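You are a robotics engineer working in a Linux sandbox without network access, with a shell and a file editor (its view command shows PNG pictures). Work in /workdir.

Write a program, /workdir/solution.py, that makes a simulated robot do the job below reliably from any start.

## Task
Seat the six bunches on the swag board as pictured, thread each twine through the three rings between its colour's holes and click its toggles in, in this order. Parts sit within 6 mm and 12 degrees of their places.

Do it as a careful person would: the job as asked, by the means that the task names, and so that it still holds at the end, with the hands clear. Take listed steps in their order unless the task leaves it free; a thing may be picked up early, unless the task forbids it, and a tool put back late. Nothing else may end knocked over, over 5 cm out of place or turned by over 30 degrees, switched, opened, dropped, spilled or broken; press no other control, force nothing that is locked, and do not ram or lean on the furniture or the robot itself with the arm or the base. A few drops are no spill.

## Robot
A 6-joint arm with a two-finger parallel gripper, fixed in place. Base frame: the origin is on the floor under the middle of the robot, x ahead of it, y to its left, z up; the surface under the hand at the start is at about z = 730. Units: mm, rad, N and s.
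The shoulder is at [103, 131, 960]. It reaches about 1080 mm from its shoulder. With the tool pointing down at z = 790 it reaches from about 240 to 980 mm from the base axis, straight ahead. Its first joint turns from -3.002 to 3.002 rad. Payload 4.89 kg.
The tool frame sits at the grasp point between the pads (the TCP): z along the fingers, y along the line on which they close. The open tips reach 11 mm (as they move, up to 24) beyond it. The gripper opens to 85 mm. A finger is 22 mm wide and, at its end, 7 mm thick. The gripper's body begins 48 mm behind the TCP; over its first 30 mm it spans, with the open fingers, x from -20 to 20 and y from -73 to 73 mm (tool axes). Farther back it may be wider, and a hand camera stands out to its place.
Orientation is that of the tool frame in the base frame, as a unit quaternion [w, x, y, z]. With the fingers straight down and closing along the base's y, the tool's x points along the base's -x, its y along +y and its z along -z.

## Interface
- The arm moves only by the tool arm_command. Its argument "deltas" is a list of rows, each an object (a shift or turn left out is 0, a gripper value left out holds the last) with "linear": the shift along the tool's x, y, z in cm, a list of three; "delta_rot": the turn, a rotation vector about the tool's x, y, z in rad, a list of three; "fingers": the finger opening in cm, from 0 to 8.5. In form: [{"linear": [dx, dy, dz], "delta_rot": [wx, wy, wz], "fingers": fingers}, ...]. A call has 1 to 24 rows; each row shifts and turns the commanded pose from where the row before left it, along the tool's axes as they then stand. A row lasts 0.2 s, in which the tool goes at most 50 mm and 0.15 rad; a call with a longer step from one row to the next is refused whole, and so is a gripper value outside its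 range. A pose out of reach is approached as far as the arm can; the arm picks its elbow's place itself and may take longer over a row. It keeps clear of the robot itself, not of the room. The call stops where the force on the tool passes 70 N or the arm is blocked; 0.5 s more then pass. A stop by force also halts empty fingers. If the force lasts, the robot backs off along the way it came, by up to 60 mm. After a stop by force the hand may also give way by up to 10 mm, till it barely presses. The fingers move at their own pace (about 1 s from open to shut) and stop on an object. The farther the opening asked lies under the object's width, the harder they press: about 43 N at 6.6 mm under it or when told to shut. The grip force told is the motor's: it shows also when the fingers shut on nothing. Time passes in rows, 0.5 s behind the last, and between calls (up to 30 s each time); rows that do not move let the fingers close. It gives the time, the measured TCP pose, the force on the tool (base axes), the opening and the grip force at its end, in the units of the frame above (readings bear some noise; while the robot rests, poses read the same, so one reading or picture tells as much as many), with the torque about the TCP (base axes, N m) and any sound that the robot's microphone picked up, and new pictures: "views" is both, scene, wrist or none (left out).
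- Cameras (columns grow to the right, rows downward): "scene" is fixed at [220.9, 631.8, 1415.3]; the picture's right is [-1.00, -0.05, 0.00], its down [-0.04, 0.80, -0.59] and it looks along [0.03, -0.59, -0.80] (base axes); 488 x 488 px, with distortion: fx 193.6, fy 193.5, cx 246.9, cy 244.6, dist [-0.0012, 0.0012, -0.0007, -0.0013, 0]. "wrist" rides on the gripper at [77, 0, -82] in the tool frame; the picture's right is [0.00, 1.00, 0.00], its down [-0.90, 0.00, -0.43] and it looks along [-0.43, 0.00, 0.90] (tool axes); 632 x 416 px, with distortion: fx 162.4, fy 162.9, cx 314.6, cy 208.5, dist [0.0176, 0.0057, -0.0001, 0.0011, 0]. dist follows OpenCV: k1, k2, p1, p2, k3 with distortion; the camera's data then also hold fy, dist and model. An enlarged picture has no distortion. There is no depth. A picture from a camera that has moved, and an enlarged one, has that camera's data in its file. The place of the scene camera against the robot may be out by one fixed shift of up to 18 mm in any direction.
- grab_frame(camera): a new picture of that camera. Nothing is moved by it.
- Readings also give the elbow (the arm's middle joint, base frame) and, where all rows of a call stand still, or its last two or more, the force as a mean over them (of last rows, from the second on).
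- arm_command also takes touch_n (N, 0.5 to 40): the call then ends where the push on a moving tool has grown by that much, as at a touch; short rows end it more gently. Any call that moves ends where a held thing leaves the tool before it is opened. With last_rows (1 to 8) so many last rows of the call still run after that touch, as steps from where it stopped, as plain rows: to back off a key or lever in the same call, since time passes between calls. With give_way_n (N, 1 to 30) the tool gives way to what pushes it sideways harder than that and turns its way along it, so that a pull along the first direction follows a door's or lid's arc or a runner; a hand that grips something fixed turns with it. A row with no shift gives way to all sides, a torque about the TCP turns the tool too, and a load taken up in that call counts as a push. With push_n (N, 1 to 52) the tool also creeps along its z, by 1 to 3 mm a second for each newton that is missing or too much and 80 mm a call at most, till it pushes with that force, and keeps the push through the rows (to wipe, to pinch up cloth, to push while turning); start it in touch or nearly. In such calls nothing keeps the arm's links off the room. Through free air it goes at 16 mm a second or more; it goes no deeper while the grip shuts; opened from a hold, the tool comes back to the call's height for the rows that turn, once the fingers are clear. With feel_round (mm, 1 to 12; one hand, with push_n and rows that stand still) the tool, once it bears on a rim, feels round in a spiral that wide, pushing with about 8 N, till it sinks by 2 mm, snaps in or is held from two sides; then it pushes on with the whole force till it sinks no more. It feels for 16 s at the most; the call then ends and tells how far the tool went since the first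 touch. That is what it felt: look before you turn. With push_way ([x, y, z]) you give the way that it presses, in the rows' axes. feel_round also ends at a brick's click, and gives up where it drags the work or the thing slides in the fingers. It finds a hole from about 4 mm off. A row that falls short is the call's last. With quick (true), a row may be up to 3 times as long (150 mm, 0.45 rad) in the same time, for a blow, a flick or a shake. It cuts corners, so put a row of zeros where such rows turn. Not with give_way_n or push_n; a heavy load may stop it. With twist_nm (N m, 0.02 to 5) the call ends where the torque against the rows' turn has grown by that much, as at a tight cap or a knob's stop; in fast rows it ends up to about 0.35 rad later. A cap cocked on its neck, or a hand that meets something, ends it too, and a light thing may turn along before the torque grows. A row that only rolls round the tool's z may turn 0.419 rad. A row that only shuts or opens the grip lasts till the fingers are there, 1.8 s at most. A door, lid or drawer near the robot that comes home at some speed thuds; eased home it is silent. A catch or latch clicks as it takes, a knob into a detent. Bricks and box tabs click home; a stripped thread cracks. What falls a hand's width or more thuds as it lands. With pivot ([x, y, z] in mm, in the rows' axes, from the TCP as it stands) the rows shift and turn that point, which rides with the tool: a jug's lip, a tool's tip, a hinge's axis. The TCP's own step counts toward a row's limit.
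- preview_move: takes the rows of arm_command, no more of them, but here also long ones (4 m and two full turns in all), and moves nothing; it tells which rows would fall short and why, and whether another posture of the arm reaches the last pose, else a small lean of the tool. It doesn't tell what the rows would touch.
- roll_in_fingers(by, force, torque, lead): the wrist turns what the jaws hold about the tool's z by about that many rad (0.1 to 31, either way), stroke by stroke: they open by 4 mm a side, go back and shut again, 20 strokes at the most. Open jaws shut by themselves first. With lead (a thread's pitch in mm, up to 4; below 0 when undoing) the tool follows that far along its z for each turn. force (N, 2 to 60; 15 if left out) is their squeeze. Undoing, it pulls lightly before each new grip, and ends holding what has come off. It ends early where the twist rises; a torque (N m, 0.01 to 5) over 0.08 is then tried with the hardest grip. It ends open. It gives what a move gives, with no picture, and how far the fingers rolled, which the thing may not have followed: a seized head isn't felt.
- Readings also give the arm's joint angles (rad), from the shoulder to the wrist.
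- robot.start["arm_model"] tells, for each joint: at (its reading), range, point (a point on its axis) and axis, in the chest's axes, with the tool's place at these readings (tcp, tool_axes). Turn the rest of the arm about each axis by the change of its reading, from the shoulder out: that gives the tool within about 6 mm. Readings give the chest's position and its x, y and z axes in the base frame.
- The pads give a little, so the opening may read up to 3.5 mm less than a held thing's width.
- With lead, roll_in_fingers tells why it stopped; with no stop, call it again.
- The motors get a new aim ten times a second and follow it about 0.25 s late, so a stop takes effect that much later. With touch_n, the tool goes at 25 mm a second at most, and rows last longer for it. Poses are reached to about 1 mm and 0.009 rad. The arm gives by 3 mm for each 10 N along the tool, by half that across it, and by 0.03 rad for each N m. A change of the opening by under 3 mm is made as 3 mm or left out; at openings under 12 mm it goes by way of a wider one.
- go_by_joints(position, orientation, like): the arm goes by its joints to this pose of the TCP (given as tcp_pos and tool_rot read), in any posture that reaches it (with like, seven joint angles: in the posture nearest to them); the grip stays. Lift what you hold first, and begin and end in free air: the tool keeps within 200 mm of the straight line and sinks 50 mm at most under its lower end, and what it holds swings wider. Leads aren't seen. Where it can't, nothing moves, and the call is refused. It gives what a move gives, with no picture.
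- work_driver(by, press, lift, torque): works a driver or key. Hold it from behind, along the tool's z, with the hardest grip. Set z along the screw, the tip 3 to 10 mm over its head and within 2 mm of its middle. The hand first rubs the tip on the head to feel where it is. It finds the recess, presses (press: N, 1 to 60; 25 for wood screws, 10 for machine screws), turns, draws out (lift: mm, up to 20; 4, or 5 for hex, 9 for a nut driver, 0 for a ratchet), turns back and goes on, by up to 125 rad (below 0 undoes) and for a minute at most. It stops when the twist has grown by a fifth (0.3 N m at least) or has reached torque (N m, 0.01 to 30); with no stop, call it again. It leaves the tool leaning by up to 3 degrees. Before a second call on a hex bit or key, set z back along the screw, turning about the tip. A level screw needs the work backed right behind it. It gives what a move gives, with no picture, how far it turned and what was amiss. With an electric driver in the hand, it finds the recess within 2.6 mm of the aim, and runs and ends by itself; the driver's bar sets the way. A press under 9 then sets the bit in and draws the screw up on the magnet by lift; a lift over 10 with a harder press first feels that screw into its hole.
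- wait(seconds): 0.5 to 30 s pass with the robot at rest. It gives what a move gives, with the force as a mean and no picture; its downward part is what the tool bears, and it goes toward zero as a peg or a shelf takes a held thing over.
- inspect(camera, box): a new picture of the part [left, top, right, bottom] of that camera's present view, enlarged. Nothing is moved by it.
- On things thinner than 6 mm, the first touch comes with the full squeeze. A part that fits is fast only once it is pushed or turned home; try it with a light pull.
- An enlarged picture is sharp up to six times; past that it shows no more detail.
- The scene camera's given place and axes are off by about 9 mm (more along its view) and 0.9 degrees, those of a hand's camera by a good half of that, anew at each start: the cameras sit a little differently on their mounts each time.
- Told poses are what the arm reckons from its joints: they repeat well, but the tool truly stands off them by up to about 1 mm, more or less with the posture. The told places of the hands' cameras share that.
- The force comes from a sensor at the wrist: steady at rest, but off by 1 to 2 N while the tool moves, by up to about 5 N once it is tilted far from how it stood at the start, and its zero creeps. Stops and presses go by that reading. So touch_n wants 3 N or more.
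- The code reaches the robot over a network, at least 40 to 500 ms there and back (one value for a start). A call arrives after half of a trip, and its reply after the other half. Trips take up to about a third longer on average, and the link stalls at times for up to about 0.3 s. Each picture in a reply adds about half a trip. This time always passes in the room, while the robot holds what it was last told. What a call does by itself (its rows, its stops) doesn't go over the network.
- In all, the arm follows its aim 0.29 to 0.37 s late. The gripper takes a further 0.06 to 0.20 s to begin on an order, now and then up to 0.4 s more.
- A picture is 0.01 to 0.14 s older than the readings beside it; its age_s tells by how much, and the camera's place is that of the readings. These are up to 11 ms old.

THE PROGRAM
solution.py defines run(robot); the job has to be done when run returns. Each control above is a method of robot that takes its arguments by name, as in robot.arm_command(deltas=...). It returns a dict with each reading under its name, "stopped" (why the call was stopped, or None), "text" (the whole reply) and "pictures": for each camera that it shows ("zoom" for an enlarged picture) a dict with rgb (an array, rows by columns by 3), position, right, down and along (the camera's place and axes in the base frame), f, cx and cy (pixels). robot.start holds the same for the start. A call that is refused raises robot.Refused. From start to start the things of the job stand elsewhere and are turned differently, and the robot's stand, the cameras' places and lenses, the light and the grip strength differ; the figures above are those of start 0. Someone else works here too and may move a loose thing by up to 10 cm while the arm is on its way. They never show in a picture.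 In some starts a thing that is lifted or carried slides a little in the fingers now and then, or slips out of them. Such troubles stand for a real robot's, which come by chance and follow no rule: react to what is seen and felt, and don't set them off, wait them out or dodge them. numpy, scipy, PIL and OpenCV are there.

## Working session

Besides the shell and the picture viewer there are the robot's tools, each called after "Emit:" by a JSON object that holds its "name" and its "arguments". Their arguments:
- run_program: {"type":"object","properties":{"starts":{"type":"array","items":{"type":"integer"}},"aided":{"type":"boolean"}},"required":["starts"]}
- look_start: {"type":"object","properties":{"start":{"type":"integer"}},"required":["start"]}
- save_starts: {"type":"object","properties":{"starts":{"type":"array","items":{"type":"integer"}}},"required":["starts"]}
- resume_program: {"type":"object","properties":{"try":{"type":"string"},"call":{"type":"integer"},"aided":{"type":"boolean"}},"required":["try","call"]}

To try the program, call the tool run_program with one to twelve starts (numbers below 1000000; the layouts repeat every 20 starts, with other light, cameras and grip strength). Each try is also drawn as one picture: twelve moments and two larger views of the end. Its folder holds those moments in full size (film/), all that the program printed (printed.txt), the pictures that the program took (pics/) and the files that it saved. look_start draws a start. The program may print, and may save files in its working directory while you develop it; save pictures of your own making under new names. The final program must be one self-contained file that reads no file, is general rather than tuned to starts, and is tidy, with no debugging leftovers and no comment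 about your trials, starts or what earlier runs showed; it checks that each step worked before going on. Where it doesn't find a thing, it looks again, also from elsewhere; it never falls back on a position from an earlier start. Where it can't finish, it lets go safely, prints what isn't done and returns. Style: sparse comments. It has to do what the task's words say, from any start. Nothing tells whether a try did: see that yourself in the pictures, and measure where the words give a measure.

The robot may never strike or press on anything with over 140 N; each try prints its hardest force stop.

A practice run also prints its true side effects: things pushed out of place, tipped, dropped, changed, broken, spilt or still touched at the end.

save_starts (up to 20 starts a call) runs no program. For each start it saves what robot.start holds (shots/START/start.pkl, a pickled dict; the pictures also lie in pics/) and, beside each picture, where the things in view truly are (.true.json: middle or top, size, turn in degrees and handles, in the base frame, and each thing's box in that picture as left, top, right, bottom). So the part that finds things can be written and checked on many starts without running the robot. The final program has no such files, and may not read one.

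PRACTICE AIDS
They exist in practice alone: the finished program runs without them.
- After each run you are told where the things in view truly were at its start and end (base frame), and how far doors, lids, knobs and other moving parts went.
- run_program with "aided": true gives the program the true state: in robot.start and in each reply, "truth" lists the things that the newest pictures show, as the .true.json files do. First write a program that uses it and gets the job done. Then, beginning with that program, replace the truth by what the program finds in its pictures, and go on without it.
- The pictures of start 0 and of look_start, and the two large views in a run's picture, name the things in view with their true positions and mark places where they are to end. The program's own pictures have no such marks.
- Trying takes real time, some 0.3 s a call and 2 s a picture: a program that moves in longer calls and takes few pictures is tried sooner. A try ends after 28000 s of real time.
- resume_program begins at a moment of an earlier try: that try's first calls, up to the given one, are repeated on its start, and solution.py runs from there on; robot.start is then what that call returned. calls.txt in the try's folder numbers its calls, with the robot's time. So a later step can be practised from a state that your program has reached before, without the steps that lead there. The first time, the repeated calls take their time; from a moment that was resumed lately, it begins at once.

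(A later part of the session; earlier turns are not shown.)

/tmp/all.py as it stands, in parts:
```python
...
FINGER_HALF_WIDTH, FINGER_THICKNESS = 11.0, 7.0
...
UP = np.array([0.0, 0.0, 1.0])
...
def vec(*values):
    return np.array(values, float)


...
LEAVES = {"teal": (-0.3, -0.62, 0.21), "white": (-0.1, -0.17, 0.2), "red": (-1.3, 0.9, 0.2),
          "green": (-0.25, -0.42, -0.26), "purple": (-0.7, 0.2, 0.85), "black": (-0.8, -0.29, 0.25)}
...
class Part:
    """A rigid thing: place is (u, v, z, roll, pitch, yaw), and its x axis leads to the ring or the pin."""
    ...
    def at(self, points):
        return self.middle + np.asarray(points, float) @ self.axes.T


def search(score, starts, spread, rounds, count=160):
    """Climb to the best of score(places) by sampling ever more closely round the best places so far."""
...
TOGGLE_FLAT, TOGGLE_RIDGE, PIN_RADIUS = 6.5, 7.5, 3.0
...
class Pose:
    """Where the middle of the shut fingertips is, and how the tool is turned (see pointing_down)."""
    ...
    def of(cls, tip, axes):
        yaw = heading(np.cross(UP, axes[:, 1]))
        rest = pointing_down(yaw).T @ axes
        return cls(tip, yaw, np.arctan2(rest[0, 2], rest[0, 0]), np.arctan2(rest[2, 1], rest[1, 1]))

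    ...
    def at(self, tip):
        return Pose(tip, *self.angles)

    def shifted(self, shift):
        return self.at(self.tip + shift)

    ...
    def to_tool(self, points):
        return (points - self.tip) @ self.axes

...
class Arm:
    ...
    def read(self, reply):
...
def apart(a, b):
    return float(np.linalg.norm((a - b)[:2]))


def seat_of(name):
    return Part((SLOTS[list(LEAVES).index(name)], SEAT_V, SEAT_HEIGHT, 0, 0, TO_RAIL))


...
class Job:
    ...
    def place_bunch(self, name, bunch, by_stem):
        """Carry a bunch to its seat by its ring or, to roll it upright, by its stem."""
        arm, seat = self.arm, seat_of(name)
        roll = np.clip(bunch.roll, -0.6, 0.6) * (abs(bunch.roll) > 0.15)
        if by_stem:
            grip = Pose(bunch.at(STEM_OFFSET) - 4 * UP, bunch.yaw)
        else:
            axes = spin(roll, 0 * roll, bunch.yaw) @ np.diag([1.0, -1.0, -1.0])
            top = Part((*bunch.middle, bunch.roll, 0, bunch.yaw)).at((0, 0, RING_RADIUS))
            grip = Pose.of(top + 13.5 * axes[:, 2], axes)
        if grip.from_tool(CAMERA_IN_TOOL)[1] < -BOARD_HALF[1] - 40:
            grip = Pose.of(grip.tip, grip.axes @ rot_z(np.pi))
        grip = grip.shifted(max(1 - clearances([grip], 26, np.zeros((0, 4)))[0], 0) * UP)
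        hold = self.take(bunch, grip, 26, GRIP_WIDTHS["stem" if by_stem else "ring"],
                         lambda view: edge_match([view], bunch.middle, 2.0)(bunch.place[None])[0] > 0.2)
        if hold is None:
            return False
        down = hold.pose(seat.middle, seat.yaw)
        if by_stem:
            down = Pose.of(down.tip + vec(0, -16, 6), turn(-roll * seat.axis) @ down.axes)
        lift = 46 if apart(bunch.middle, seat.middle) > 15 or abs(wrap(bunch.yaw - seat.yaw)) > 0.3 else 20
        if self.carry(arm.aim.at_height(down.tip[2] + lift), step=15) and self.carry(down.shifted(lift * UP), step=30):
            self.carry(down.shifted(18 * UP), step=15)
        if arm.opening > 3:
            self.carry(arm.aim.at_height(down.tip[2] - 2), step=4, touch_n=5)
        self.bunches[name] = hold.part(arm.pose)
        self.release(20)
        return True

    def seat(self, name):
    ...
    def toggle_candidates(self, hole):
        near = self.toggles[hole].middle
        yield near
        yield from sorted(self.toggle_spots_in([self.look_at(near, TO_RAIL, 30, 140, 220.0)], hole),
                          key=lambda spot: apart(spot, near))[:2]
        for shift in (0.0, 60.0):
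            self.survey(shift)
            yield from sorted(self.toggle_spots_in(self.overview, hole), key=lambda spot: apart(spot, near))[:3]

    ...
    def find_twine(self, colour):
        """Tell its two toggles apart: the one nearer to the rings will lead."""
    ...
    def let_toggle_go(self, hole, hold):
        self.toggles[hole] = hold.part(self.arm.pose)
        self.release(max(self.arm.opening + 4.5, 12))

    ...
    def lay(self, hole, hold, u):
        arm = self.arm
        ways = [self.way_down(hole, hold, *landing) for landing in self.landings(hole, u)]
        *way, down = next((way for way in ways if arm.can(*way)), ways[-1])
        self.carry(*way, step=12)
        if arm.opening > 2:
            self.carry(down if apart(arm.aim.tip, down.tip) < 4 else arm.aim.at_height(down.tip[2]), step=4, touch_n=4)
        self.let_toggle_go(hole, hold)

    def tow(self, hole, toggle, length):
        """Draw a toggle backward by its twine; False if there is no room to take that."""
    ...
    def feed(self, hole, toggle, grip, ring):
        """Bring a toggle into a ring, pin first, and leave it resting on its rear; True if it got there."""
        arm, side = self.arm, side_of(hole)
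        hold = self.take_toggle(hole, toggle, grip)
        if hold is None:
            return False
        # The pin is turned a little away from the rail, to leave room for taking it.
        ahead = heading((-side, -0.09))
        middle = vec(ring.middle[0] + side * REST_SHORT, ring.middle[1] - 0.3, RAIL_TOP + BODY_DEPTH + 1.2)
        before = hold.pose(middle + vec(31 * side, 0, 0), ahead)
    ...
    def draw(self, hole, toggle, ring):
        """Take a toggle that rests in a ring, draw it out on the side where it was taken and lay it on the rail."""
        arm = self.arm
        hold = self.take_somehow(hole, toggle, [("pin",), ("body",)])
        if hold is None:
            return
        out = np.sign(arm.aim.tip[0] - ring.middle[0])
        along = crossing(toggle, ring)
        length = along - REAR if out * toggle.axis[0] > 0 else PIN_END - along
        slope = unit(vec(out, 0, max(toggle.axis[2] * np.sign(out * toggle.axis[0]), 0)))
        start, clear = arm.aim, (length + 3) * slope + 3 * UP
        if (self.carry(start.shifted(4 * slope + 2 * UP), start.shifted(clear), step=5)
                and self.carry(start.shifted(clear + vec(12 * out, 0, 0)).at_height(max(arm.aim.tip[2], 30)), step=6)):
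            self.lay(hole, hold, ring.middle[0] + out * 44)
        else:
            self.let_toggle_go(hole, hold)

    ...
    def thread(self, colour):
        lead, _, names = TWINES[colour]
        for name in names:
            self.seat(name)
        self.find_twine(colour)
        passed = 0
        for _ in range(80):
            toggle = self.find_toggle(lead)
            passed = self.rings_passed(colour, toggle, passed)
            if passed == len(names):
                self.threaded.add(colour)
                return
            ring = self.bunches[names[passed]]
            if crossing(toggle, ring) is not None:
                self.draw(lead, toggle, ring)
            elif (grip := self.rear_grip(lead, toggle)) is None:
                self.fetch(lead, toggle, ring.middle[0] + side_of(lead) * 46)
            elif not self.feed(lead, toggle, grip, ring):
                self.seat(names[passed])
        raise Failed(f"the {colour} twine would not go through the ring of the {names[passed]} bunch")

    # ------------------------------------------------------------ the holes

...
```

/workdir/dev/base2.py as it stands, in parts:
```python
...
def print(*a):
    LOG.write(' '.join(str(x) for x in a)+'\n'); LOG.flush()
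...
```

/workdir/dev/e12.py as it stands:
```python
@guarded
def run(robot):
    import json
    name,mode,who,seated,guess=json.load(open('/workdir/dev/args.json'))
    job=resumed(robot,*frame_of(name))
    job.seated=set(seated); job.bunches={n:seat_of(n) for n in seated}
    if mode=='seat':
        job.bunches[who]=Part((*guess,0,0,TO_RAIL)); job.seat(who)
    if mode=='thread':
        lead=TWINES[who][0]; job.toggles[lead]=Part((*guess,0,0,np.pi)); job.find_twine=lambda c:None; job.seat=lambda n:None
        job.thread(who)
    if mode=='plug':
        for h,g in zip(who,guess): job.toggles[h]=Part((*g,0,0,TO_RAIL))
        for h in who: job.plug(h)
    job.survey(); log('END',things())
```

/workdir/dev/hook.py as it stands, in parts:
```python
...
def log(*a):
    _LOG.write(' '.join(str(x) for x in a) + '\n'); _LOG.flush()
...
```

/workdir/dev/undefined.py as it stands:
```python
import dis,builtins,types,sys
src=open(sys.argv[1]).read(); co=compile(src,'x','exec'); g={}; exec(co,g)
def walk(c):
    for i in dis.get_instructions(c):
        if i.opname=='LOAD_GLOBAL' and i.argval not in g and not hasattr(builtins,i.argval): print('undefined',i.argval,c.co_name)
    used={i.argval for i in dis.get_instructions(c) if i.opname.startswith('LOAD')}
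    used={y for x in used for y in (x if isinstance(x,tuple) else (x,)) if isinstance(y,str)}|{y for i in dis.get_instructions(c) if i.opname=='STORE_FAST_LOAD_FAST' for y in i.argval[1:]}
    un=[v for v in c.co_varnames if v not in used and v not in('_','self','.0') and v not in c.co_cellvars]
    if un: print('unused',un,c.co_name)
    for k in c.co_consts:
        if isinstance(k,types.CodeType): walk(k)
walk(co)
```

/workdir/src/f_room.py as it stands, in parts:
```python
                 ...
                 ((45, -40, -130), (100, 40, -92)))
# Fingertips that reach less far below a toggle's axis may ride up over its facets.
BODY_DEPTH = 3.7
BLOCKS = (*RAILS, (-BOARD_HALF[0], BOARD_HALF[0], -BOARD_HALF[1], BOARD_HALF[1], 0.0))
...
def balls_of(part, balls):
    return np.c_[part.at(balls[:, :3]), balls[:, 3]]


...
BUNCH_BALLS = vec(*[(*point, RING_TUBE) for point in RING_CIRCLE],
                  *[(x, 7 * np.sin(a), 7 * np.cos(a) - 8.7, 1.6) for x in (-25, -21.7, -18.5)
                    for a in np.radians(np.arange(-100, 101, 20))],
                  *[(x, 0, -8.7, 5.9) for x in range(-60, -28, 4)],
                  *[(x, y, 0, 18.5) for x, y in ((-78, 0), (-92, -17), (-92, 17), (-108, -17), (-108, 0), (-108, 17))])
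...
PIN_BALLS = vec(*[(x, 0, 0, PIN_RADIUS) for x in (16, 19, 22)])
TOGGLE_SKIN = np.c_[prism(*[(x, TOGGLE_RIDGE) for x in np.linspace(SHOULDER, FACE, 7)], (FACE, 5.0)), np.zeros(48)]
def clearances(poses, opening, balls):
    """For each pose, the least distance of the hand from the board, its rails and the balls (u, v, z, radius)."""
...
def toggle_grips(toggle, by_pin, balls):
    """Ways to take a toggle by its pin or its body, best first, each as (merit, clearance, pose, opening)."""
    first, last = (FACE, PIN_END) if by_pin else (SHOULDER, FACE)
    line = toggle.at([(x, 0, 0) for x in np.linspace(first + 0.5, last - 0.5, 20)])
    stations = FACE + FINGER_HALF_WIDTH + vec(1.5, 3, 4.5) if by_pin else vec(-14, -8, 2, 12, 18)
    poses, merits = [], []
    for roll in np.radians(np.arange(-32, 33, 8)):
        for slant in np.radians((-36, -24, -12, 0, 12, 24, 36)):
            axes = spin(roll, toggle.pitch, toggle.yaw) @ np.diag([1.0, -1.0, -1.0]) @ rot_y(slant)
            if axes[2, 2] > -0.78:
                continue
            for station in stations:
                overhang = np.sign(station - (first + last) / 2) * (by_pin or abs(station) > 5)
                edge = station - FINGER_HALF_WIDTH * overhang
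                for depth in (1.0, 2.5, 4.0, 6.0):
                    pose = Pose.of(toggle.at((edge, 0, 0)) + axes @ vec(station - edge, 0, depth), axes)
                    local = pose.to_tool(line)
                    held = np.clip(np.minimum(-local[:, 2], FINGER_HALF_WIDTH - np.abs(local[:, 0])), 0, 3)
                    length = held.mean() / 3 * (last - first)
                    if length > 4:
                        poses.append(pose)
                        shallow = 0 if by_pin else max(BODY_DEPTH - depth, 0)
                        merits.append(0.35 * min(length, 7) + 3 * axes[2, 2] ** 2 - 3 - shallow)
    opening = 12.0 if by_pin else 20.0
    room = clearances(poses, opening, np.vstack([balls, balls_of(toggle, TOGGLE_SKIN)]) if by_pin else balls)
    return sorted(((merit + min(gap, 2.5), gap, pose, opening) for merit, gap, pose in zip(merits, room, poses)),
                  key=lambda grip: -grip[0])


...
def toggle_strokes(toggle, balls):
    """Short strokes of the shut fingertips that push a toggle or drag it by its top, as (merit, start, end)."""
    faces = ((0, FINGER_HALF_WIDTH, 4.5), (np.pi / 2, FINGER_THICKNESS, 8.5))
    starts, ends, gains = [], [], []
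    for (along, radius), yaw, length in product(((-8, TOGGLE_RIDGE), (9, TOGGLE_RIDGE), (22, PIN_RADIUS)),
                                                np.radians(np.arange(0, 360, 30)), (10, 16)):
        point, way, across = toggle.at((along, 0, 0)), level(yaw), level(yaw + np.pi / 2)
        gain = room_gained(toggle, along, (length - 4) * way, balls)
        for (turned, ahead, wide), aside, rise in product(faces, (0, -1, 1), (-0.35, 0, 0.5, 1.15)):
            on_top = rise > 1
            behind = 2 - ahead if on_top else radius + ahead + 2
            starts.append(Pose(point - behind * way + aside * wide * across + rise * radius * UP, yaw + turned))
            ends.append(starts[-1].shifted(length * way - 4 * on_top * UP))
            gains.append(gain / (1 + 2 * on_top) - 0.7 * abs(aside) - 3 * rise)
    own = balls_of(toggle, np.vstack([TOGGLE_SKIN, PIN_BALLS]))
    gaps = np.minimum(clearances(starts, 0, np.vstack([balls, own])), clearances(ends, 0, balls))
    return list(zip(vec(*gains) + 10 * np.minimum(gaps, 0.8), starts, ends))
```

View /workdir/pics/a.png

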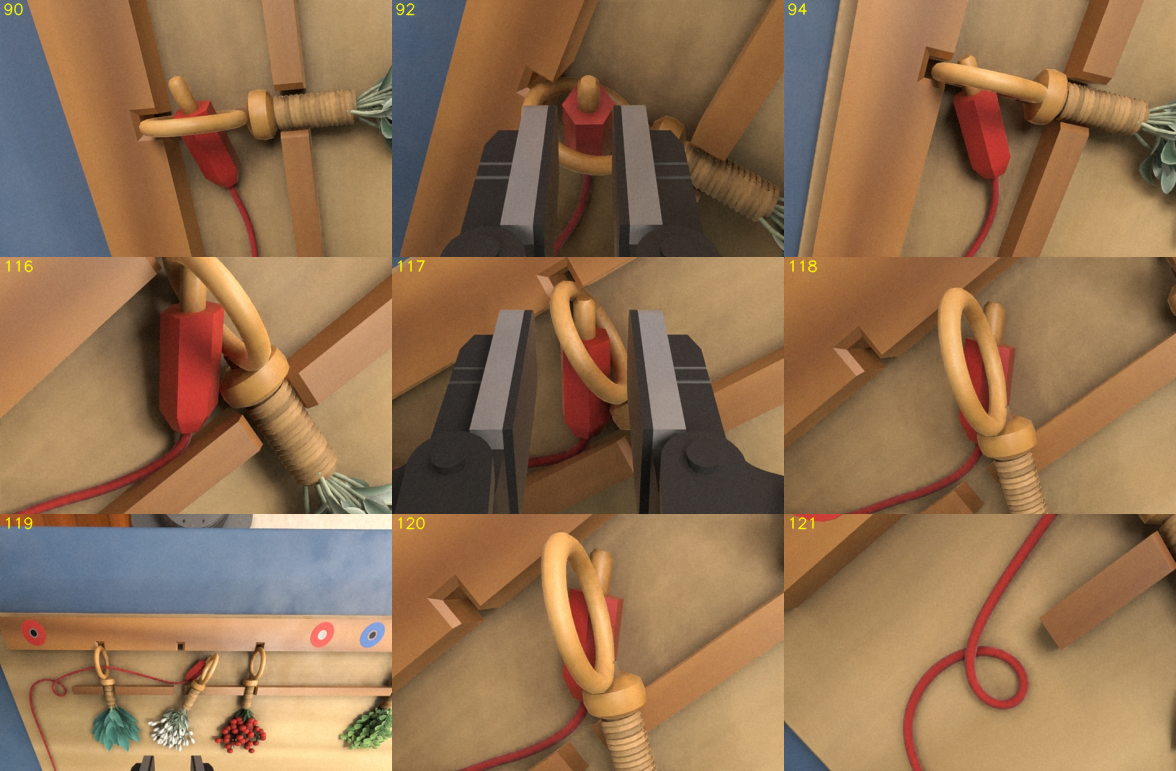

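```bash
cd /workdir && cat > dev/t_miss.py <<'EOF'
import glob,re
tot=0
for f in sorted(glob.glob('/workdir/runs/0[2-4]*_start*/log.txt')):
    L=[l.rstrip() for l in open(f)]
    if not any(l.startswith('FRAME') for l in L): continue
    last=None; drop=False
    for i,l in enumerate(L):
        if l.startswith('DROP'): drop=True
        if l.startswith('>>') and ' feed ' in l: last='feed'; drop=False
        if l.startswith('>>') and ' draw ' in l:
            if last=='feed' and not drop:
                tot+=1
                seg=[]
                for m in L[i+1:]:
                    if 'measure_toggle =' in m: nxt=m; break
                    seg.append(m)
                ok=any('take = Hold' in m for m in seg)
                lay=any(' lay ' in m for m in seg)
                dr=any(m.startswith('DROP') for m in seg)
                if not (ok and lay) and not dr:
                    print(f.split('/')[3],re.sub(r'\s+',' ',l)[:75]); 
                    for m in seg:
                        if 'best_grip' in m or 'fingers' in m or 'STOP' in m or m.startswith('>>'): print('      ',re.sub(r'\s+',' ',m)[:130])
                    print('    ->',re.sub(r'\s+',' ',nxt)[:90])
            last='draw'
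print(tot)
EOF
python3 dev/t_miss.py | tail -70
```

```text
       #351 move [230.8 129.8 31. ] [174. 2. -14.] err [1. 0.7 0.1] F [-0.7 0. 1.8] o 0.0 STOP stopped in row 8: the held thing left the 
       #352 fingers 12 11.9 0.1 F [-0.7 0.1 1.7]
    -> << #357 measure_toggle = [270.8 128.4 12.5] r-2 p-22.2 y172.0 s0.95 | blue toggle err [ 1.
034_start28 >> #209 draw 1 [-194. 128.8 9.5] r-5 p21.8 y-20.9 s0.96 [-185.4 127.9 17.5]
       << #209 best_grip = None
       << #209 best_grip = None
       >> #209 tow 1 [-194. 128.8 9.5] r-5 p21.8 y-20.9 s0.96 35.45
       << #209 best_grip = None
       >> #209 roll_over 1 [-194. 128.8 9.5] r-5 p21.8 y-20.9 s0.96 [-196.7 129.9 8.3]
       #213 move [-204.9 116.3 14.4] [ 90. -28. -0.] err [-4.2 0.4 2.8] F [-8.7 1.6 8.1] o 0.0 STOP None 322.4
    -> << #218 measure_toggle = [-192.6 124.2 10.4] r-25 p22.9 y-9.9 s0.99 | red toggle err [-0.4
034_start31 >> #190 draw 1 [-277.3 127.7 13.3] r8 p-5.2 y13.7 s0.99 [-275.5 128.1 17.7]
       << #190 best_grip = None
       << #190 best_grip = None
       >> #190 tow 1 [-277.3 127.7 13.3] r8 p-5.2 y13.7 s0.99 6.16
       << #191 best_grip = [Pose([-306.8 121.1 12.1],[-167.1 5.3 -8. ]), twine, 12.00]
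       #196 fingers 0 0.7 40.1 F [-0.5 0.1 0.3]
       #198 fingers 12 11.8 0.0 F [-0. 0.6 -0.1]
    -> << #204 measure_toggle = [-285.2 127.3 10. ] r10 p18.8 y10.7 s0.96 | red toggle err [-1.7 
036_start35 >> #603 draw 2 [103.7 129.4 10.5] r-7 p23.3 y-171.5 s0.88 [ 94.4 127.8 17.7
       << #604 best_grip = [Pose([ 76.8 126.2 16.3],[-174.6 -0.5 -7.3]), pin, 12.00]
       #608 fingers 0 0.0 24.3 F [ 1.2 -0.2 -0.3]
       #609 fingers 12.0 12.0 0.0 F [ 1.5 -0.4 -0.2]
    -> << #614 measure_toggle = [105.4 129.9 10.3] r-13 p21.0 y-177.7 s0.94 | blue toggle err [-0
036_start43 >> #500 draw 2 [193.2 130.2 9.9] r17 p20.9 y-148.5 s0.88 [185.3 127.5 17.7]
       << #500 best_grip = None
       << #500 best_grip = None
       >> #500 tow 2 [193.2 130.2 9.9] r17 p20.9 y-148.5 s0.88 36.09
       << #500 best_grip = None
       >> #500 roll_over 2 [193.2 130.2 9.9] r17 p20.9 y-148.5 s0.88 [195.7 131.7 8.7]
       >> #501 line_up 2 [193.2 130.2 9.9] r17 p20.9 y-148.5 s0.88
       >> #501 tow 2 [193.2 130.2 9.9] r17 p20.9 y-148.5 s0.88 20
       << #501 best_grip = None
       << #501 best_grip = None
       << #501 best_grip = None
       >> #501 nudge 2 [193.2 130.2 9.9] r17 p20.9 y-148.5 s0.88
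    -> << #511 measure_toggle = [194.2 131.7 9.1] r-27 p18.2 y-162.8 s0.97 | blue toggle err [ 0.
041_start46 >> #217 draw 1 [-278.4 129.1 12.7] r-20 p-3.6 y5.5 s1.00 [-275.8 130.5 17.9
       << #217 best_grip = None
       << #217 best_grip = None
       >> #217 tow 1 [-278.4 129.1 12.7] r-20 p-3.6 y5.5 s1.00 5.45
       << #218 best_grip = [Pose([-306.8 126.3 12. ],[-174.5 3.6 0. ]), twine, 12.00]
       #223 fingers 0 1.6 24.8 F [ 0.2 -0.9 -0.1]
       #225 fingers 12 11.5 0.1 F [ 0. -1. 0.1]
    -> << #231 measure_toggle = [-285.9 130.7 10.2] r14 p18.5 y12.9 s0.98 | red toggle err [-0.3 
041_start46 >> #642 draw 1 [-102.8 131.7 11.1] r2 p25.0 y13.0 s0.90 [-94.8 131. 17.7] r
       << #643 best_grip = [Pose([-76.7 138.5 17.8],[16.4 1.3 7.2]), pin, 12.00]
       #647 fingers 0 0.0 20.6 F [-0.1 -0. -0.2]
       #648 fingers 12.0 12.1 0.0 F [ 0.1 -0.1 0.1]
    -> << #653 measure_toggle = [-108.1 128.9 10.8] r16 p17.9 y18.0 s0.94 | red toggle err [-0.1 
041_start47 >> #343 draw 2 [284.5 127.3 10.3] r10 p21.6 y-171.5 s0.93 [275.9 127.8 17.2
       << #344 best_grip = [Pose([257.7 122.5 15.3],[-168.5 -2.2 7.4]), pin, 12.00]
       #348 fingers 0 6.0 34.8 F [-0.8 -0.8 0.1]
       #349 move [231.2 122.4 28.1] [-169. -2. 7.] err [0. 0.5 0.4] F [-0.4 -0.4 -0.1] o 0.0 STOP stopped in row 8: the held thing left t
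       #350 fingers 12 12.0 0.0 F [-0.8 -0.5 -0.2]
    -> << #355 measure_toggle = [262.9 126.3 10.4] r22 p-11.0 y178.1 s1.00 | blue toggle err [1.9
041_start50 >> #337 draw 2 [184.9 126.6 13. ] r11 p-16.2 y-173.0 s0.98 [185.3 127.7 17.
       << #337 best_grip = None
       << #337 best_grip = None
       >> #337 tow 2 [184.9 126.6 13. ] r11 p-16.2 y-173.0 s0.98 8.45
       << #338 best_grip = [Pose([213.8 131.5 16.8],[11.6 4.8 15.3]), twine, 12.00]
       #343 fingers 0 1.1 34.8 F [0.3 1. 1.5]
       #345 fingers 12 12.1 0.1 F [-0. 0.7 0.8]
    -> << #351 measure_toggle = [196.2 127.2 10.3] r10 p20.4 y-172.1 s0.95 | blue toggle err [1.4
041_start52 >> #284 draw 1 [-194.8 126.8 10. ] r-5 p21.5 y11.5 s0.97 [-185.6 128.3 17.4
       << #285 best_grip = [Pose([-168.7 134.3 15.4],[20.7 -0.7 22.2]), pin, 12.00]
       #289 fingers 0 0.0 20.9 F [-0.6 -0.4 -1.9]
       #290 fingers 12.0 12.2 0.1 F [-0.3 -0.7 -1.8]
    -> << #295 measure_toggle = [-200.6 122.8 8.8] r-20 p11.3 y35.7 s1.00 | red toggle err [-0.8 
284
```

```bash
cd /workdir && python3 dev/t_miss.py | grep -E '^0|fingers 0 |held thing' | cut -c1-110 | head -60 | awk '/^0/{printf "\n%s |", $0; next}{printf " %s", $0}' | sed 's/  */ /g' | cut -c1-210; for r in 036_start35:603 041_start46:642 041_start52:284; do d=${r%:*}; n=${r#*:}; echo; awk "/<< #$n measure_toggle/,/take = /" runs/$d/log.txt | sed 's/  */ /g' | cut -c1-150; done; sed -n 1,60p src/d_toggle.py
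```

```text
022_start0 >> #161 draw 1 [-277.4 126.7 12.3] r-7 p-8.2 y5.1 s1.00 [-275.4 128.2 17.8] | #167 fingers 0 1.2 42.5 F [-0.5 -0.4 -0.7]
027_start11 >> #197 draw 1 [-191.7 127.3 10.8] r-3 p26.5 y1.0 s0.92 [-185.1 127.8 17.6] | #202 fingers 0 6.1 36.3 F [0.8 0.3 0.9] #204 move [-129.4 128.3 32.4] [5. 3. 7.] err [-0.4 -0.5 -0. ] F [-0.6 -0.3 -0.7]
027_start11 >> #370 draw 2 [104.6 126.3 9.9] r2 p23.4 y162.6 s0.95 [ 95.4 127.4 17.5] r |
027_start6 >> #350 draw 2 [107.8 129.7 10.4] r14 p22.0 y-163.2 s0.93 [ 95.5 127.4 17.4 |
027_start7 >> #237 draw 1 [-103.5 124.5 9.7] r-21 p19.6 y25.9 s0.99 [-95.5 127.9 17.9] |
028_start38 >> #217 draw 1 [-192.7 128.6 9.6] r10 p22.2 y5.5 s0.98 [-185.5 127.3 17.2] | #222 fingers 0 6.0 26.7 F [-0.7 -0.4 -0.5] #223 move [-141.2 134. 27.9] [19. 2. 29.] err [-2. -0.2 -0.7] F [-1. -0.7 -0.7
029_start23 >> #502 draw 2 [193.3 126.8 10.3] r2 p25.8 y-171.0 s0.91 [185.5 127. 17.8] | #507 fingers 0 0.0 21.4 F [0.2 0.7 0.3]
029_start34 >> #305 draw 2 [279.7 129.5 11. ] r-8 p16.2 y-178.1 s0.95 [275.1 128. 17.5] | #310 fingers 0 0.0 24.1 F [-0.8 -0.1 1.3]
029_start36 >> #196 draw 1 [-283.8 131.6 9.8] r-1 p22.1 y-11.0 s0.89 [-274.6 131.4 17.8 | #201 fingers 0 5.6 20.6 F [ 1.3 -0.3 0.6] #202 move [-229.7 127.7 28.4] [-5. -1. 15.] err [-0.2 -0.5 -0.4] F [ 1.2 -0.1 
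034_start20 >> #189 draw 1 [-285.4 128.9 9.7] r-12 p18.1 y-18.3 s1.00 [-275.2 127.7 17. |
034_start27 >> #345 draw 2 [284. 128.9 10.2] r-6 p24.7 y-179.1 s0.90 [275.5 128. 17.3] | #350 fingers 0 5.4 39.1 F [-1.4 -0.1 1.3] #351 move [230.8 129.8 31. ] [174. 2. -14.] err [1. 0.7 0.1] F [-0.7 0. 1.8] o 
034_start28 >> #209 draw 1 [-194. 128.8 9.5] r-5 p21.8 y-20.9 s0.96 [-185.4 127.9 17.5] |
034_start31 >> #190 draw 1 [-277.3 127.7 13.3] r8 p-5.2 y13.7 s0.99 [-275.5 128.1 17.7] | #196 fingers 0 0.7 40.1 F [-0.5 0.1 0.3]
036_start35 >> #603 draw 2 [103.7 129.4 10.5] r-7 p23.3 y-171.5 s0.88 [ 94.4 127.8 17.7 | #608 fingers 0 0.0 24.3 F [ 1.2 -0.2 -0.3]
036_start43 >> #500 draw 2 [193.2 130.2 9.9] r17 p20.9 y-148.5 s0.88 [185.3 127.5 17.7] |
041_start46 >> #217 draw 1 [-278.4 129.1 12.7] r-20 p-3.6 y5.5 s1.00 [-275.8 130.5 17.9 | #223 fingers 0 1.6 24.8 F [ 0.2 -0.9 -0.1]
041_start46 >> #642 draw 1 [-102.8 131.7 11.1] r2 p25.0 y13.0 s0.90 [-94.8 131. 17.7] r | #647 fingers 0 0.0 20.6 F [-0.1 -0. -0.2]
041_start47 >> #343 draw 2 [284.5 127.3 10.3] r10 p21.6 y-171.5 s0.93 [275.9 127.8 17.2 | #348 fingers 0 6.0 34.8 F [-0.8 -0.8 0.1] #349 move [231.2 122.4 28.1] [-169. -2. 7.] err [0. 0.5 0.4] F [-0.4 -0.4 -0.1
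041_start50 >> #337 draw 2 [184.9 126.6 13. ] r11 p-16.2 y-173.0 s0.98 [185.3 127.7 17. | #343 fingers 0 1.1 34.8 F [0.3 1. 1.5]
041_start52 >> #284 draw 1 [-194.8 126.8 10. ] r-5 p21.5 y11.5 s0.97 [-185.6 128.3 17.4 | #289 fingers 0 0.0 20.9 F [-0.6 -0.4 -1.9]

<< #603 measure_toggle = [103.7 129.4 10.5] r-7 p23.3 y-171.5 s0.88 | blue toggle err [0.3 0.8 1.2] -83 111
>> #603 draw 2 [103.7 129.4 10.5] r-7 p23.3 y-171.5 s0.88 [ 94.4 127.8 17.7] r0 p-0.8 y89.9 s0.79
<< #604 best_grip = [Pose([ 76.8 126.2 16.3],[-174.6 -0.5 -7.3]), pin, 12.00]
#605 move [ 77.1 122.1 48. ] [-175. -1. -7.] err [-0.4 0.1 0.5] F [1.3 0.1 0.3] o 11.5 876.9
#606 look v166 work/g/thread/g/draw/take_somehow/take_toggle/_take2/g/take
#607 move [ 76.8 126.2 16.3] [-175. -1. -7.] err [ 0.5 0.4 -0.3] F [ 1.6 -0.5 -0.1] o 11.5 879.2
#608 fingers 0 0.0 24.3 F [ 1.2 -0.2 -0.3]
#609 fingers 12.0 12.0 0.0 F [ 1.5 -0.4 -0.2]
#610 move [ 77.1 122.1 48. ] [-175. -1. -7.] err [-0. -0. 0.5] F [ 1.6 -0.4 -0.6] o 12.0 883.5
<< #610 take = None

<< #642 measure_toggle = [-102.8 131.7 11.1] r2 p25.0 y13.0 s0.90 | red toggle err [-0.6 0.1 1.8] -107 114
>> #642 draw 1 [-102.8 131.7 11.1] r2 p25.0 y13.0 s0.90 [-94.8 131. 17.7] r0 p-0.1 y90.7 s0.74
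<< #643 best_grip = [Pose([-76.7 138.5 17.8],[16.4 1.3 7.2]), pin, 12.00]
#644 move [-75.6 134.8 48. ] [16. 1. 7.] err [ 0.4 -0.4 -0.6] F [ 0.1 0.3 -0.5] o 11.5 1146.0
#645 look v162 work/g/thread/g/draw/take_somehow/take_toggle/_take2/g/take
#646 move [-76.7 138.5 17.8] [16. 1. 7.] err [-0.1 -0.4 0.1] F [-0.1 -0. -0.5] o 11.5 1148.4
#647 fingers 0 0.0 20.6 F [-0.1 -0. -0.2]
#648 fingers 12.0 12.1 0.0 F [ 0.1 -0.1 0.1]
#649 move [-75.6 134.8 48. ] [16. 1. 7.] err [ 0.8 0.3 -0.1] F [-0.4 -0.4 -0.4] o 12.1 1152.7
<< #649 take = None

<< #284 measure_toggle = [-194.8 126.8 10. ] r-5 p21.5 y11.5 s0.97 | red toggle err [-0.9 1.1 1. ] 64 111
>> #284 draw 1 [-194.8 126.8 10. ] r-5 p21.5 y11.5 s0.97 [-185.6 128.3 17.4] r0 p-0.4 y90.0 s0.78
<< #285 best_grip = [Pose([-168.7 134.3 15.4],[20.7 -0.7 22.2]), pin, 12.00]
#286 move [-163.9 121.9 48. ] [21. -1. 22.] err [ 0.7 -0.7 -0.3] F [-0.5 -0.4 -1.1] o 11.8 431.3
#287 look v092 work/g/thread/g/draw/take_somehow/take_toggle/_take2/g/take
#288 move [-168.7 134.3 15.4] [21. -1. 22.] err [-0.4 0.5 0.6] F [-0.2 -0.9 -1.8] o 11.8 433.9
#289 fingers 0 0.0 20.9 F [-0.6 -0.4 -1.9]
#290 fingers 12.0 12.2 0.1 F [-0.3 -0.7 -1.8]
#291 move [-163.9 121.9 48. ] [21. -1. 22.] err [-0.2 0.2 0.3] F [-0.6 0.4 -2. ] o 12.2 438.2
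<< #291 take = None
# ---------------------------------------------------------------- seeing the toggles

# Along a toggle's axis: where the twine enters, where the taper ends, the face, the end of the pin.
REAR, SHOULDER, FACE, PIN_END = -16.0, -9.7, 14.6, 25.0
TOGGLE_FLAT, TOGGLE_RIDGE, PIN_RADIUS = 6.5, 7.5, 3.0


def prism(*sections):
    return vec(*[(x, radius * np.sin(a), radius * np.cos(a)) for x, radius in sections
                 for a in np.radians(np.arange(0, 360, 60))])


TOGGLE_BODY = prism((REAR, 4.0), (SHOULDER, TOGGLE_RIDGE), (FACE, TOGGLE_RIDGE))
TOGGLE_PIN = prism((FACE, 3.2), (PIN_END, 3.2))
COMPASS = vec(*[(np.cos(a), np.sin(a)) for a in np.radians(np.arange(0, 360, 12))])


def ring_solids(rings, tube):
    solids = []
    for ring in rings:
        middles = ring.at([RING_RADIUS * vec(np.cos(a), 0, np.sin(a)) for a in np.radians(np.arange(0, 361, 20))])
        ball = tube * np.vstack([SIX_WAYS, box_corners(*[(-0.58, 0.58)] * 3)])
        solids += [np.vstack([a + ball, b + ball]) for a, b in zip(middles, middles[1:])]
    return solids


def twine_colour(view, colour):
    """From -1 to 1: whether each pixel has the twine's colour and is not the table."""
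    _, redness, blueness = np.moveaxis(view.tones, -1, 0)
    if colour == "red":
        lead = np.minimum(redness + 0.9 * blueness - 0.36, 0.6 * redness - blueness + 0.1)
    else:
        pixels = np.stack(np.meshgrid(*[np.arange(size) for size in view.rgb.shape[1::-1]]), -1)
        outside = (np.abs(view.on_level(pixels, 0)[..., :2]) > vec(*BOARD_HALF) - 2).any(-1)
        table = blueness[outside & (blueness > 0.3) & (blueness < 0.65)]
        bluer = 2.5 * (blueness - (np.median(table) if len(table) > 500 else 0.5) - 0.1)
        lead = np.minimum(np.where(outside, bluer, blueness - 0.5 * redness - 0.48), 0.05 - redness)
    return np.clip(lead / 0.1, 0, 1) + np.clip((lead + 0.1) / 0.08, -1, 0)


def toggle_evidence(view, colour, rings):
    """Like twine_colour, but neutral on the discs and where a ring or the hand may hide a toggle."""
    evidence = twine_colour(view, colour)
    circle = (DISC_RADIUS + 1.2) * np.c_[COMPASS, np.zeros(len(COMPASS))]
    discs = view.covered_by([hole_place(i) + circle for i, hole in enumerate(HOLES)
                             if hole[0] == colour and view.shows(view.project(hole_place(i)), -150)])
    near = [ring for ring in rings if view.shows(view.project(ring.middle), -150)]
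    hidden = np.maximum(view.covered_by(ring_solids(near, RING_TUBE + 1.0)), 1 - view.free)
    return np.float32(np.where(evidence > 0, evidence * (1 - discs), evidence * (1 - hidden)))


def outline_of(view, places, corners):
    """The outline of a convex solid at each of the places, as columns and rows."""
    pixels = view.project(places[:, None, :3] + corners @ spin(*places[:, 3:].T).transpose(0, 2, 1))
    outline = np.take_along_axis(pixels, (pixels @ COMPASS.T).argmax(1)[..., None], 1)
    return outline[:, None, :, 0], outline[:, None, :, 1]


def spans(x, y, rows):
    """From which column to which each of the rows runs within an outline."""
```

```bash
cd /workdir && python3 - <<'EOF'
import re,glob
import numpy as np
for r in ('041_start52',):
    for l in open(f'runs/{r}/log.txt'):
        m=re.search(r'F \[([^\]]*)\]',l)
        if m and np.linalg.norm([float(x) for x in m.group(1).split()][:2])>3.5: print(re.sub(r'\s+',' ',l)[:150])
EOF
grep -E "^END" runs/041_start52/log.txt | cut -c1-700; grep -E 'measure_bunch =' runs/041_start52/log.txt | dev/f | cut -c1-120 | tail -12; ls runs/041_start52 | head -5; python3 - <<'EOF'
import json,glob
fs=sorted(glob.glob('/workdir/runs/041_start52/pics/*.json'))
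print(len(fs), fs[:3])
EOF
```

```text
#339 move [-202.6 115.6 13.8] [ 90. -28. 0.] err [0.1 0.9 3.4] F [1.6 3.5 9.6] o 0.0 STOP None 555.9 
END [('willow', array([-272.5,   73.5,   17.6]), -1, 0), ('bud', array([-173.5,   73.5,   26.6]), -25, 7), ('berry', array([-92.2,  72.8,  17.6]), 0, 0), ('fern', array([97.3, 72.8, 17.6]), 0, 0), ('heather', array([188.5,  72.1,  17.6]), 0, 0), ('eucalyptus', array([278.3,  75.6,  17.6]), 0, 0), ('red twine', array([-330.5,   52.3,    2.6]), None, None), ('red toggle', array([-384.3, -140. ,    5.6]), 0, 90), ('red toggle', array([-157.3,  119.5,    5.6]), 133, 90), ('blue twine', array([367.4,  -3.6,   1.6]), None, None), ('blue toggle', array([ 389.3, -141.5,    5.6]), 0, 90), ('blue toggle', array([ 345.4, -141.5,    5.6]), 0, 90), ('swag board', array([ 3.2, -2.9,  1.6]), 0, 0)]
<< #130 measure_bunch = [261.9 -42.1 17.6] r0 p0.6 y90.2 s0.74 | fern err [-0.7 3. -0.6] 0 0
<< #144 measure_bunch = None
<< #150 measure_bunch = [261.6 -37.4 17.9] r0 p0.3 y90.2 s0.74 | fern err [-0.3 2.8 -0. ] 0 0
<< #164 measure_bunch = [ 94.3 128.4 17.8] r0 p-0.2 y90.0 s0.77 | fern err [-0.8 3.1 0.3] 0 0
<< #170 measure_bunch = [-157.3 -42.8 17.5] r0 p-0.1 y89.8 s0.75 | heather err [-0.2 2.2 -0. ] 0 0
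<< #184 measure_bunch = [185.1 127.5 17.6] r0 p-0.6 y90.1 s0.75 | heather err [0.2 3. 0.5] 0 0
<< #190 measure_bunch = [ 52.1 -43.1 17.5] r0 p-0.4 y89.8 s0.74 | eucalyptus err [-0.7 2.8 0.3] 0 0
<< #206 measure_bunch = None
<< #212 measure_bunch = [275.1 131.6 18.2] r0 p-0.2 y90.1 s0.73 | eucalyptus err [-0.4 2.8 0.7] 0 0
<< #220 measure_bunch = [-275.3 127.9 17.8] r0 p-0.4 y89.8 s0.77 | willow err [-0.2 2.6 0.5] 0 0
<< #224 measure_bunch = [-185.6 128.3 17.4] r0 p-0.4 y90.0 s0.78 | bud err [-0. 2.2 0.2] 0 0
<< #228 measure_bunch = [-95.5 127.6 17.7] r0 p-0.8 y90.0 s0.75 | berry err [-0.5 3. 0.8] 0 0
calls.txt
film
film.png
log.txt
pics
132 ['/workdir/runs/041_start52/pics/000_scene.json', '/workdir/runs/041_start52/pics/000_wrist.json', '/workdir/runs/041_start52/pics/002_zoom.json']
```

```bash
cd /workdir && cat > dev/t_pin.py <<'EOF'
exec(open('/workdir/dev/data.py').read())
import glob,re
balls=np.vstack([balls_of(seat_of(n),BUNCH_BALLS) for n in LEAVES])
S=[(103.7,129.4,10.5,-7,23.3,-171.5),(-102.8,131.7-3,11.1,2,25,13),(-194.8,126.8,10,-5,21.5,11.5),(193.3,126.8,10.3,2,25.8,-171),(279.7,129.5,11,-8,16.2,-178.1),(-282.5,126.7,10.7,-20,22.1,-2.9),(-102.5,129.2,10.7,14,23.9,8.1),(-104.1,125.9,10,-5,20.2,5),(-194,128.8,9.5,-5,21.8,-20.9),(104.6,126.3,9.9,2,23.4,162.6)]
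for s in S:
    t=Part((*s[:3],*np.radians(s[3:]))); t0=time.time()
    G=toggle_grips(t,True,balls)
    out=[]
    for m,g,p,o in [x for x in G if x[1]>0.2][:2]:
        loc=p.to_tool(t.at([(x,0,0) for x in (17,20,23,24.5)]))
        out.append(f"m{m:.1f} gap{g:.1f} ang{np.degrees(p.angles[1:]).round()} depth{(-loc[:,2]).round(1)} in{(11-abs(loc[:,0])).round(1)}")
    print(s[:3],s[5],round(time.time()-t0,1)); [print('     ',o) for o in out]
EOF
python3 dev/t_pin.py
```

```text
(103.7, 129.4, 10.5) -171.5 0.4
      m4.6 gap2.2 ang[-0. -7.] depth[1.4 2.6 3.8 4.4] in[0.8 3.6 6.3 7.7]
      m4.4 gap2.8 ang[-0. -7.] depth[0.8 2.  3.2 3.8] in[-0.5  2.2  4.9  6.3]
(-102.8, 128.7, 11.1) 13 0.3
      m3.6 gap2.4 ang[ 2. 14.] depth[1.6 2.9 4.1 4.7] in[-1.9  0.8  3.6  4.9]
      m3.6 gap1.7 ang[1. 7.] depth[0.8 2.  3.2 3.8] in[-0.5  2.2  4.9  6.3]
(-194.8, 126.8, 10) 11.5 0.4
      m2.1 gap0.4 ang[-2. 15.] depth[0.8 2.  3.2 3.8] in[-0.5  2.2  4.9  6.3]
      m1.8 gap0.7 ang[-1. 22.] depth[1.6 2.9 4.1 4.7] in[-1.9  0.8  3.6  4.9]
(193.3, 126.8, 10.3) -171 0.3
      m3.9 gap2.5 ang[2. 7.] depth[1.6 2.9 4.1 4.7] in[-1.9  0.8  3.6  4.9]
      m3.9 gap2.1 ang[2. 7.] depth[0.8 2.  3.2 3.8] in[-0.5  2.2  4.9  6.3]
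(279.7, 129.5, 11) -178.1 0.4
      m3.9 gap2.3 ang[  6. -23.] depth[2.4 3.  3.6 3.9] in[-0.6  2.3  5.3  6.7]
      m3.5 gap1.8 ang[  5. -15.] depth[1.2 1.8 2.4 2.7] in[0.9 3.8 6.7 8.2]
(-282.5, 126.7, 10.7) -2.9 0.3
      m4.5 gap2.6 ang[-2.  7.] depth[2.3 3.5 4.7 5.3] in[-0.5  2.2  4.9  6.3]
      m4.4 gap2.6 ang[-2.  0.] depth[0.8 2.  3.2 3.8] in[-0.5  2.2  4.9  6.3]
(-102.5, 129.2, 10.7) 8.1 0.3
      m4.2 gap2.6 ang[ 1. 15.] depth[0.8 2.  3.2 3.8] in[-0.5  2.2  4.9  6.3]
      m3.6 gap1.3 ang[ 1. 15.] depth[1.4 2.6 3.8 4.4] in[0.8 3.6 6.3 7.7]
(-104.1, 125.9, 10) 5 0.4
      m3.7 gap2.6 ang[-1. 30.] depth[0.8 2.  3.2 3.8] in[-0.5  2.2  4.9  6.3]
      m3.3 gap1.3 ang[-2. 22.] depth[1.4 2.6 3.8 4.4] in[0.8 3.6 6.3 7.7]
(-194, 128.8, 9.5) -20.9 0.4
(104.6, 126.3, 9.9) 162.6 0.3
```

```bash
cd /workdir && python3 - <<'EOF'
p='src/f_room.py'; s=open(p).read()
old=s[s.index("                for depth in (1.0, 2.5, 4.0, 6.0):"):s.index("    return sorted(((merit + min(gap, 2.5)")]
new='''                for depth in (0.0, 1.0, 2.0, 3.0, 4.0) if by_pin else (1.0, 2.5, 4.0, 6.0):
                    pose = Pose.of(toggle.at((edge, 0, 0)) + axes @ vec(station - edge, 0, depth), axes)
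                    local = pose.to_tool(line)
                    inside = np.minimum(-local[:, 2], FINGER_HALF_WIDTH - np.abs(local[:, 0]))
                    length = np.clip(inside, 0, 3).mean() / 3 * (last - first)
                    if length > 4:
                        poses.append(pose)
                        reach = -local[inside > 0, 2].mean() if by_pin else depth
                        shallow = max((PIN_DEPTH if by_pin else BODY_DEPTH) - reach, 0)
                        merits.append(0.35 * min(length, 7) + 3 * axes[2, 2] ** 2 - 3 - shallow)
    opening, shut = (12.0, 2 * PIN_RADIUS) if by_pin else (20.0, 2 * TOGGLE_FLAT)
    room = clearances(poses, opening, np.vstack([balls, balls_of(toggle, TOGGLE_SKIN)]) if by_pin else balls)
    room = np.minimum(room, clearances(poses, shut, balls) + 1)
'''
s=s.replace(old,new)
s=s.replace("""# Fingertips that reach less far below a toggle's axis may ride up over its facets.
BODY_DEPTH = 3.7""","""# Fingertips that reach less far below a toggle's axis may ride up over its facets or off its pin.
BODY_DEPTH, PIN_DEPTH = 3.7, 4.5""")
open(p,'w').write(s)
EOF
python3 dev/t_pin.py
```

```text
(103.7, 129.4, 10.5) -171.5 0.8
      m3.8 gap1.5 ang[-12.  -7.] depth[2.5 4.3 6.1 6.9] in[0.7 3.2 5.6 6.8]
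      m3.8 gap1.8 ang[-1.  0.] depth[2.8 4.  5.2 5.8] in[-0.5  2.2  4.9  6.3]
(-102.8, 128.7, 11.1) 13 0.6
      m3.0 gap2.0 ang[ 2. 14.] depth[2.1 3.4 4.6 5.2] in[-1.9  0.8  3.6  4.9]
      m2.8 gap1.0 ang[ 2. 14.] depth[2.8 4.  5.2 5.8] in[-0.5  2.2  4.9  6.3]
(-194.8, 126.8, 10) 11.5 0.7
      m1.0 gap0.3 ang[-1. 22.] depth[2.1 3.4 4.6 5.2] in[-1.9  0.8  3.6  4.9]
      m0.9 gap0.3 ang[13. 30.] depth[3.6 4.2 4.8 5.1] in[-2.1  0.9  3.8  5.3]
(193.3, 126.8, 10.3) -171 0.6
      m3.6 gap2.2 ang[  6. -28.] depth[2.8 4.  5.2 5.8] in[-0.5  2.2  4.9  6.3]
      m3.6 gap2.8 ang[  4. -21.] depth[3.1 4.4 5.6 6.2] in[-1.9  0.8  3.6  4.9]
(279.7, 129.5, 11) -178.1 0.7
      m2.7 gap1.9 ang[  6. -23.] depth[2.9 3.5 4.1 4.4] in[-0.6  2.3  5.3  6.7]
      m2.5 gap0.9 ang[  6. -23.] depth[3.9 4.5 5.1 5.4] in[-0.6  2.3  5.3  6.7]
(-282.5, 126.7, 10.7) -2.9 0.7
      m4.5 gap2.5 ang[-2.  7.] depth[2.8 4.  5.2 5.8] in[-0.5  2.2  4.9  6.3]
      m4.4 gap2.4 ang[-2.  7.] depth[3.8 5.  6.2 6.8] in[-0.5  2.2  4.9  6.3]
(-102.5, 129.2, 10.7) 8.1 0.6
      m3.2 gap1.6 ang[ 2. 22.] depth[2.8 4.  5.2 5.8] in[-0.5  2.2  4.9  6.3]
      m3.0 gap2.3 ang[ 4. 29.] depth[3.1 4.4 5.6 6.2] in[-1.9  0.8  3.6  4.9]
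(-104.1, 125.9, 10) 5 0.7
      m2.3 gap0.5 ang[-1. 30.] depth[3.4 4.6 5.8 6.4] in[0.8 3.6 6.3 7.7]
      m2.2 gap1.0 ang[-1. 30.] depth[2.8 4.  5.2 5.8] in[-0.5  2.2  4.9  6.3]
(-194, 128.8, 9.5) -20.9 0.7
(104.6, 126.3, 9.9) 162.6 0.6
```

```bash
cd /workdir && python3 - <<'EOF'
p='src/f_room.py'; s=open(p).read()
i=s.index("        for (turned, ahead, wide), aside, rise in product("); j=s.index("    own = balls_of(toggle, np.vstack([TOGGLE_SKIN, PIN_BALLS]))")
s=s[:i]+'''        for (turned, ahead, wide), aside in product(faces, (0, -1, 1)):
            beside, top = radius + ahead + 2, radius + 1.1
            for behind, rise, sink, effect in ((beside, -0.35 * radius, 0, 1), (beside, 0.4 * radius, 0, 0.8),
                                               (ahead - 3, top, 4, 0.6), (2 - ahead, top, 4, 0.3)):
                starts.append(Pose(point - behind * way + aside * wide * across + rise * UP, yaw + turned))
                ends.append(starts[-1].shifted(length * way - sink * UP))
                gains.append(effect * gain - 0.7 * abs(aside))
'''+s[j:]
open(p,'w').write(s)
p='src/h_job.py'; s=open(p).read()
def rep(a,b):
    global s
    assert s.count(a)==1,a
    s=s.replace(a,b)
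rep("""        for name in names:
            self.seat(name)
        self.find_twine(colour)""","""        self.find_twine(colour)""")
rep("""            elif not self.feed(lead, toggle, grip, ring):
                self.seat(names[passed])
""","""            else:
                self.seat(names[passed])
                self.feed(lead, toggle, grip, self.bunches[names[passed]])
""")
rep('''pin first, and leave it resting on its rear; True if it got there."""''','''pin first, and leave it resting on its rear."""''')
rep("""        if hold is None:
            return False
        # The pin is turned""","""        if hold is None:
            return
        # The pin is turned""")
rep("""            self.let_toggle_go(hole, hold)
        return entered
""","""            self.let_toggle_go(hole, hold)
""")
rep("start.shifted(clear), step=5)","start.shifted(clear), step=5, touch_n=8)")
rep("""        yield near
        yield from sorted(""","""        yield near
        # A bunch that has left its seat may hide it.
        for name in [name for name, bunch in self.bunches.items() if apart(bunch.middle, near) < 70]:
            self.seat(name)
        yield from sorted(""")
open(p,'w').write(s)
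EOF
cat src/[a-h]_*.py > /tmp/all.py && python3 dev/undefined.py /tmp/all.py; awk 'length>120' /tmp/all.py; cat dev/e12.py >/dev/null; sed -i 's/; job.seat=lambda n:None//' dev/e12.py; echo '["041_start52","thread","red",["teal","white","red","green","purple","black"],[-200,123,8.5]]' > dev/args.json; dev/mk e12; grep -n "feed" dev/hook*.py | cut -c1-200
```

```text
dev/hook2.py:25:_ENTER={'seat','place_bunch','survey','find_bunch','fetch','feed','draw','lay','plug','insert','press_home','thread','tow','roll_over','line_up','nudge'}
```

```bash
cd /workdir && python3 - <<'EOF'
# log call numbers against calls.txt numbers
import re
L=open('runs/041_start52/log.txt').read().splitlines()
C=[l.split() for l in open('runs/041_start52/calls.txt')]
for n in (291,294,412):
    l=[x for x in L if x.startswith(f'#{n} ')][0]; t=float(l.split()[-1])
    print(n,t,[c for c in C if abs(float(c[1])-t)<0.3])
EOF
```

```text
291 438.2 [['291', '438.2', 's', 'arm_command']]
294 442.3 [['294', '442.3', 's', 'arm_command'], ['295', '442.4', 's', 'inspect']]
412 725.6 [['412', '725.6', 's', 'arm_command']]
```

Emit:
{"name": "resume_program", "arguments": {"try": "041_start52", "call": 295, "aided": true}}

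```text
start 52: the program ran to its end; ended at 866 s after 214 calls; force stops 0; side effects: none; picture: runs/042_start52/film.png
truly, at the start (base frame, mm): ringed willow bunch middle [575.0, -472.0, 759.0], turned 45.0 degrees; ringed bud bunch middle [723.0, -324.0, 759.0], turned 45.0 degrees; ringed berry bunch middle [426.0, -621.0, 759.0], turned 45.0 degrees; ringed fern bunch middle [797.0, -249.0, 759.0], turned 45.0 degrees; ringed heather bunch middle [500.0, -546.0, 759.0], turned 45.0 degrees; ringed eucalyptus bunch middle [649.0, -398.0, 759.0], turned 45.0 degrees; red twine middle [286.0, -626.0, 743.0]; red toggle middle [369.0, -739.0, 747.0], turned 45.0 degrees; red toggle middle [400.0, -708.0, 747.0], turned 45.0 degrees; blue twine middle [802.0, -110.0, 743.0]; blue toggle middle [916.0, -192.0, 747.0], turned 45.0 degrees; blue toggle middle [885.0, -223.0, 747.0], turned 45.0 degrees; swag board middle [544.0, -368.0, 743.0], turned 45.0 degrees
truly, at the end (base frame, mm): ringed willow bunch middle [296.0, -509.0, 759.0], turned 44.0 degrees; ringed bud bunch middle [360.0, -445.0, 759.0], turned 44.0 degrees; ringed berry bunch middle [423.0, -381.0, 759.0], turned 44.0 degrees; ringed fern bunch middle [558.0, -247.0, 759.0], turned 45.0 degrees; ringed heather bunch middle [622.0, -184.0, 759.0], turned 45.0 degrees; ringed eucalyptus bunch middle [683.0, -117.0, 759.0], turned 45.0 degrees; red twine middle [309.0, -503.0, 747.0]; red toggle middle [360.0, -726.0, 747.0], turned 31.0 degrees; red toggle middle [394.0, -288.0, 763.0], turned 7.0 degrees; blue twine middle [802.0, -110.0, 743.0]; blue toggle middle [916.0, -192.0, 747.0], turned 45.0 degrees; blue toggle middle [885.0, -223.0, 747.0], turned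 45.0 degrees; swag board middle [544.0, -368.0, 743.0], turned 45.0 degrees; swag leaflet middle [765.0, -711.0, 863.0], turned -146.0 degrees
```

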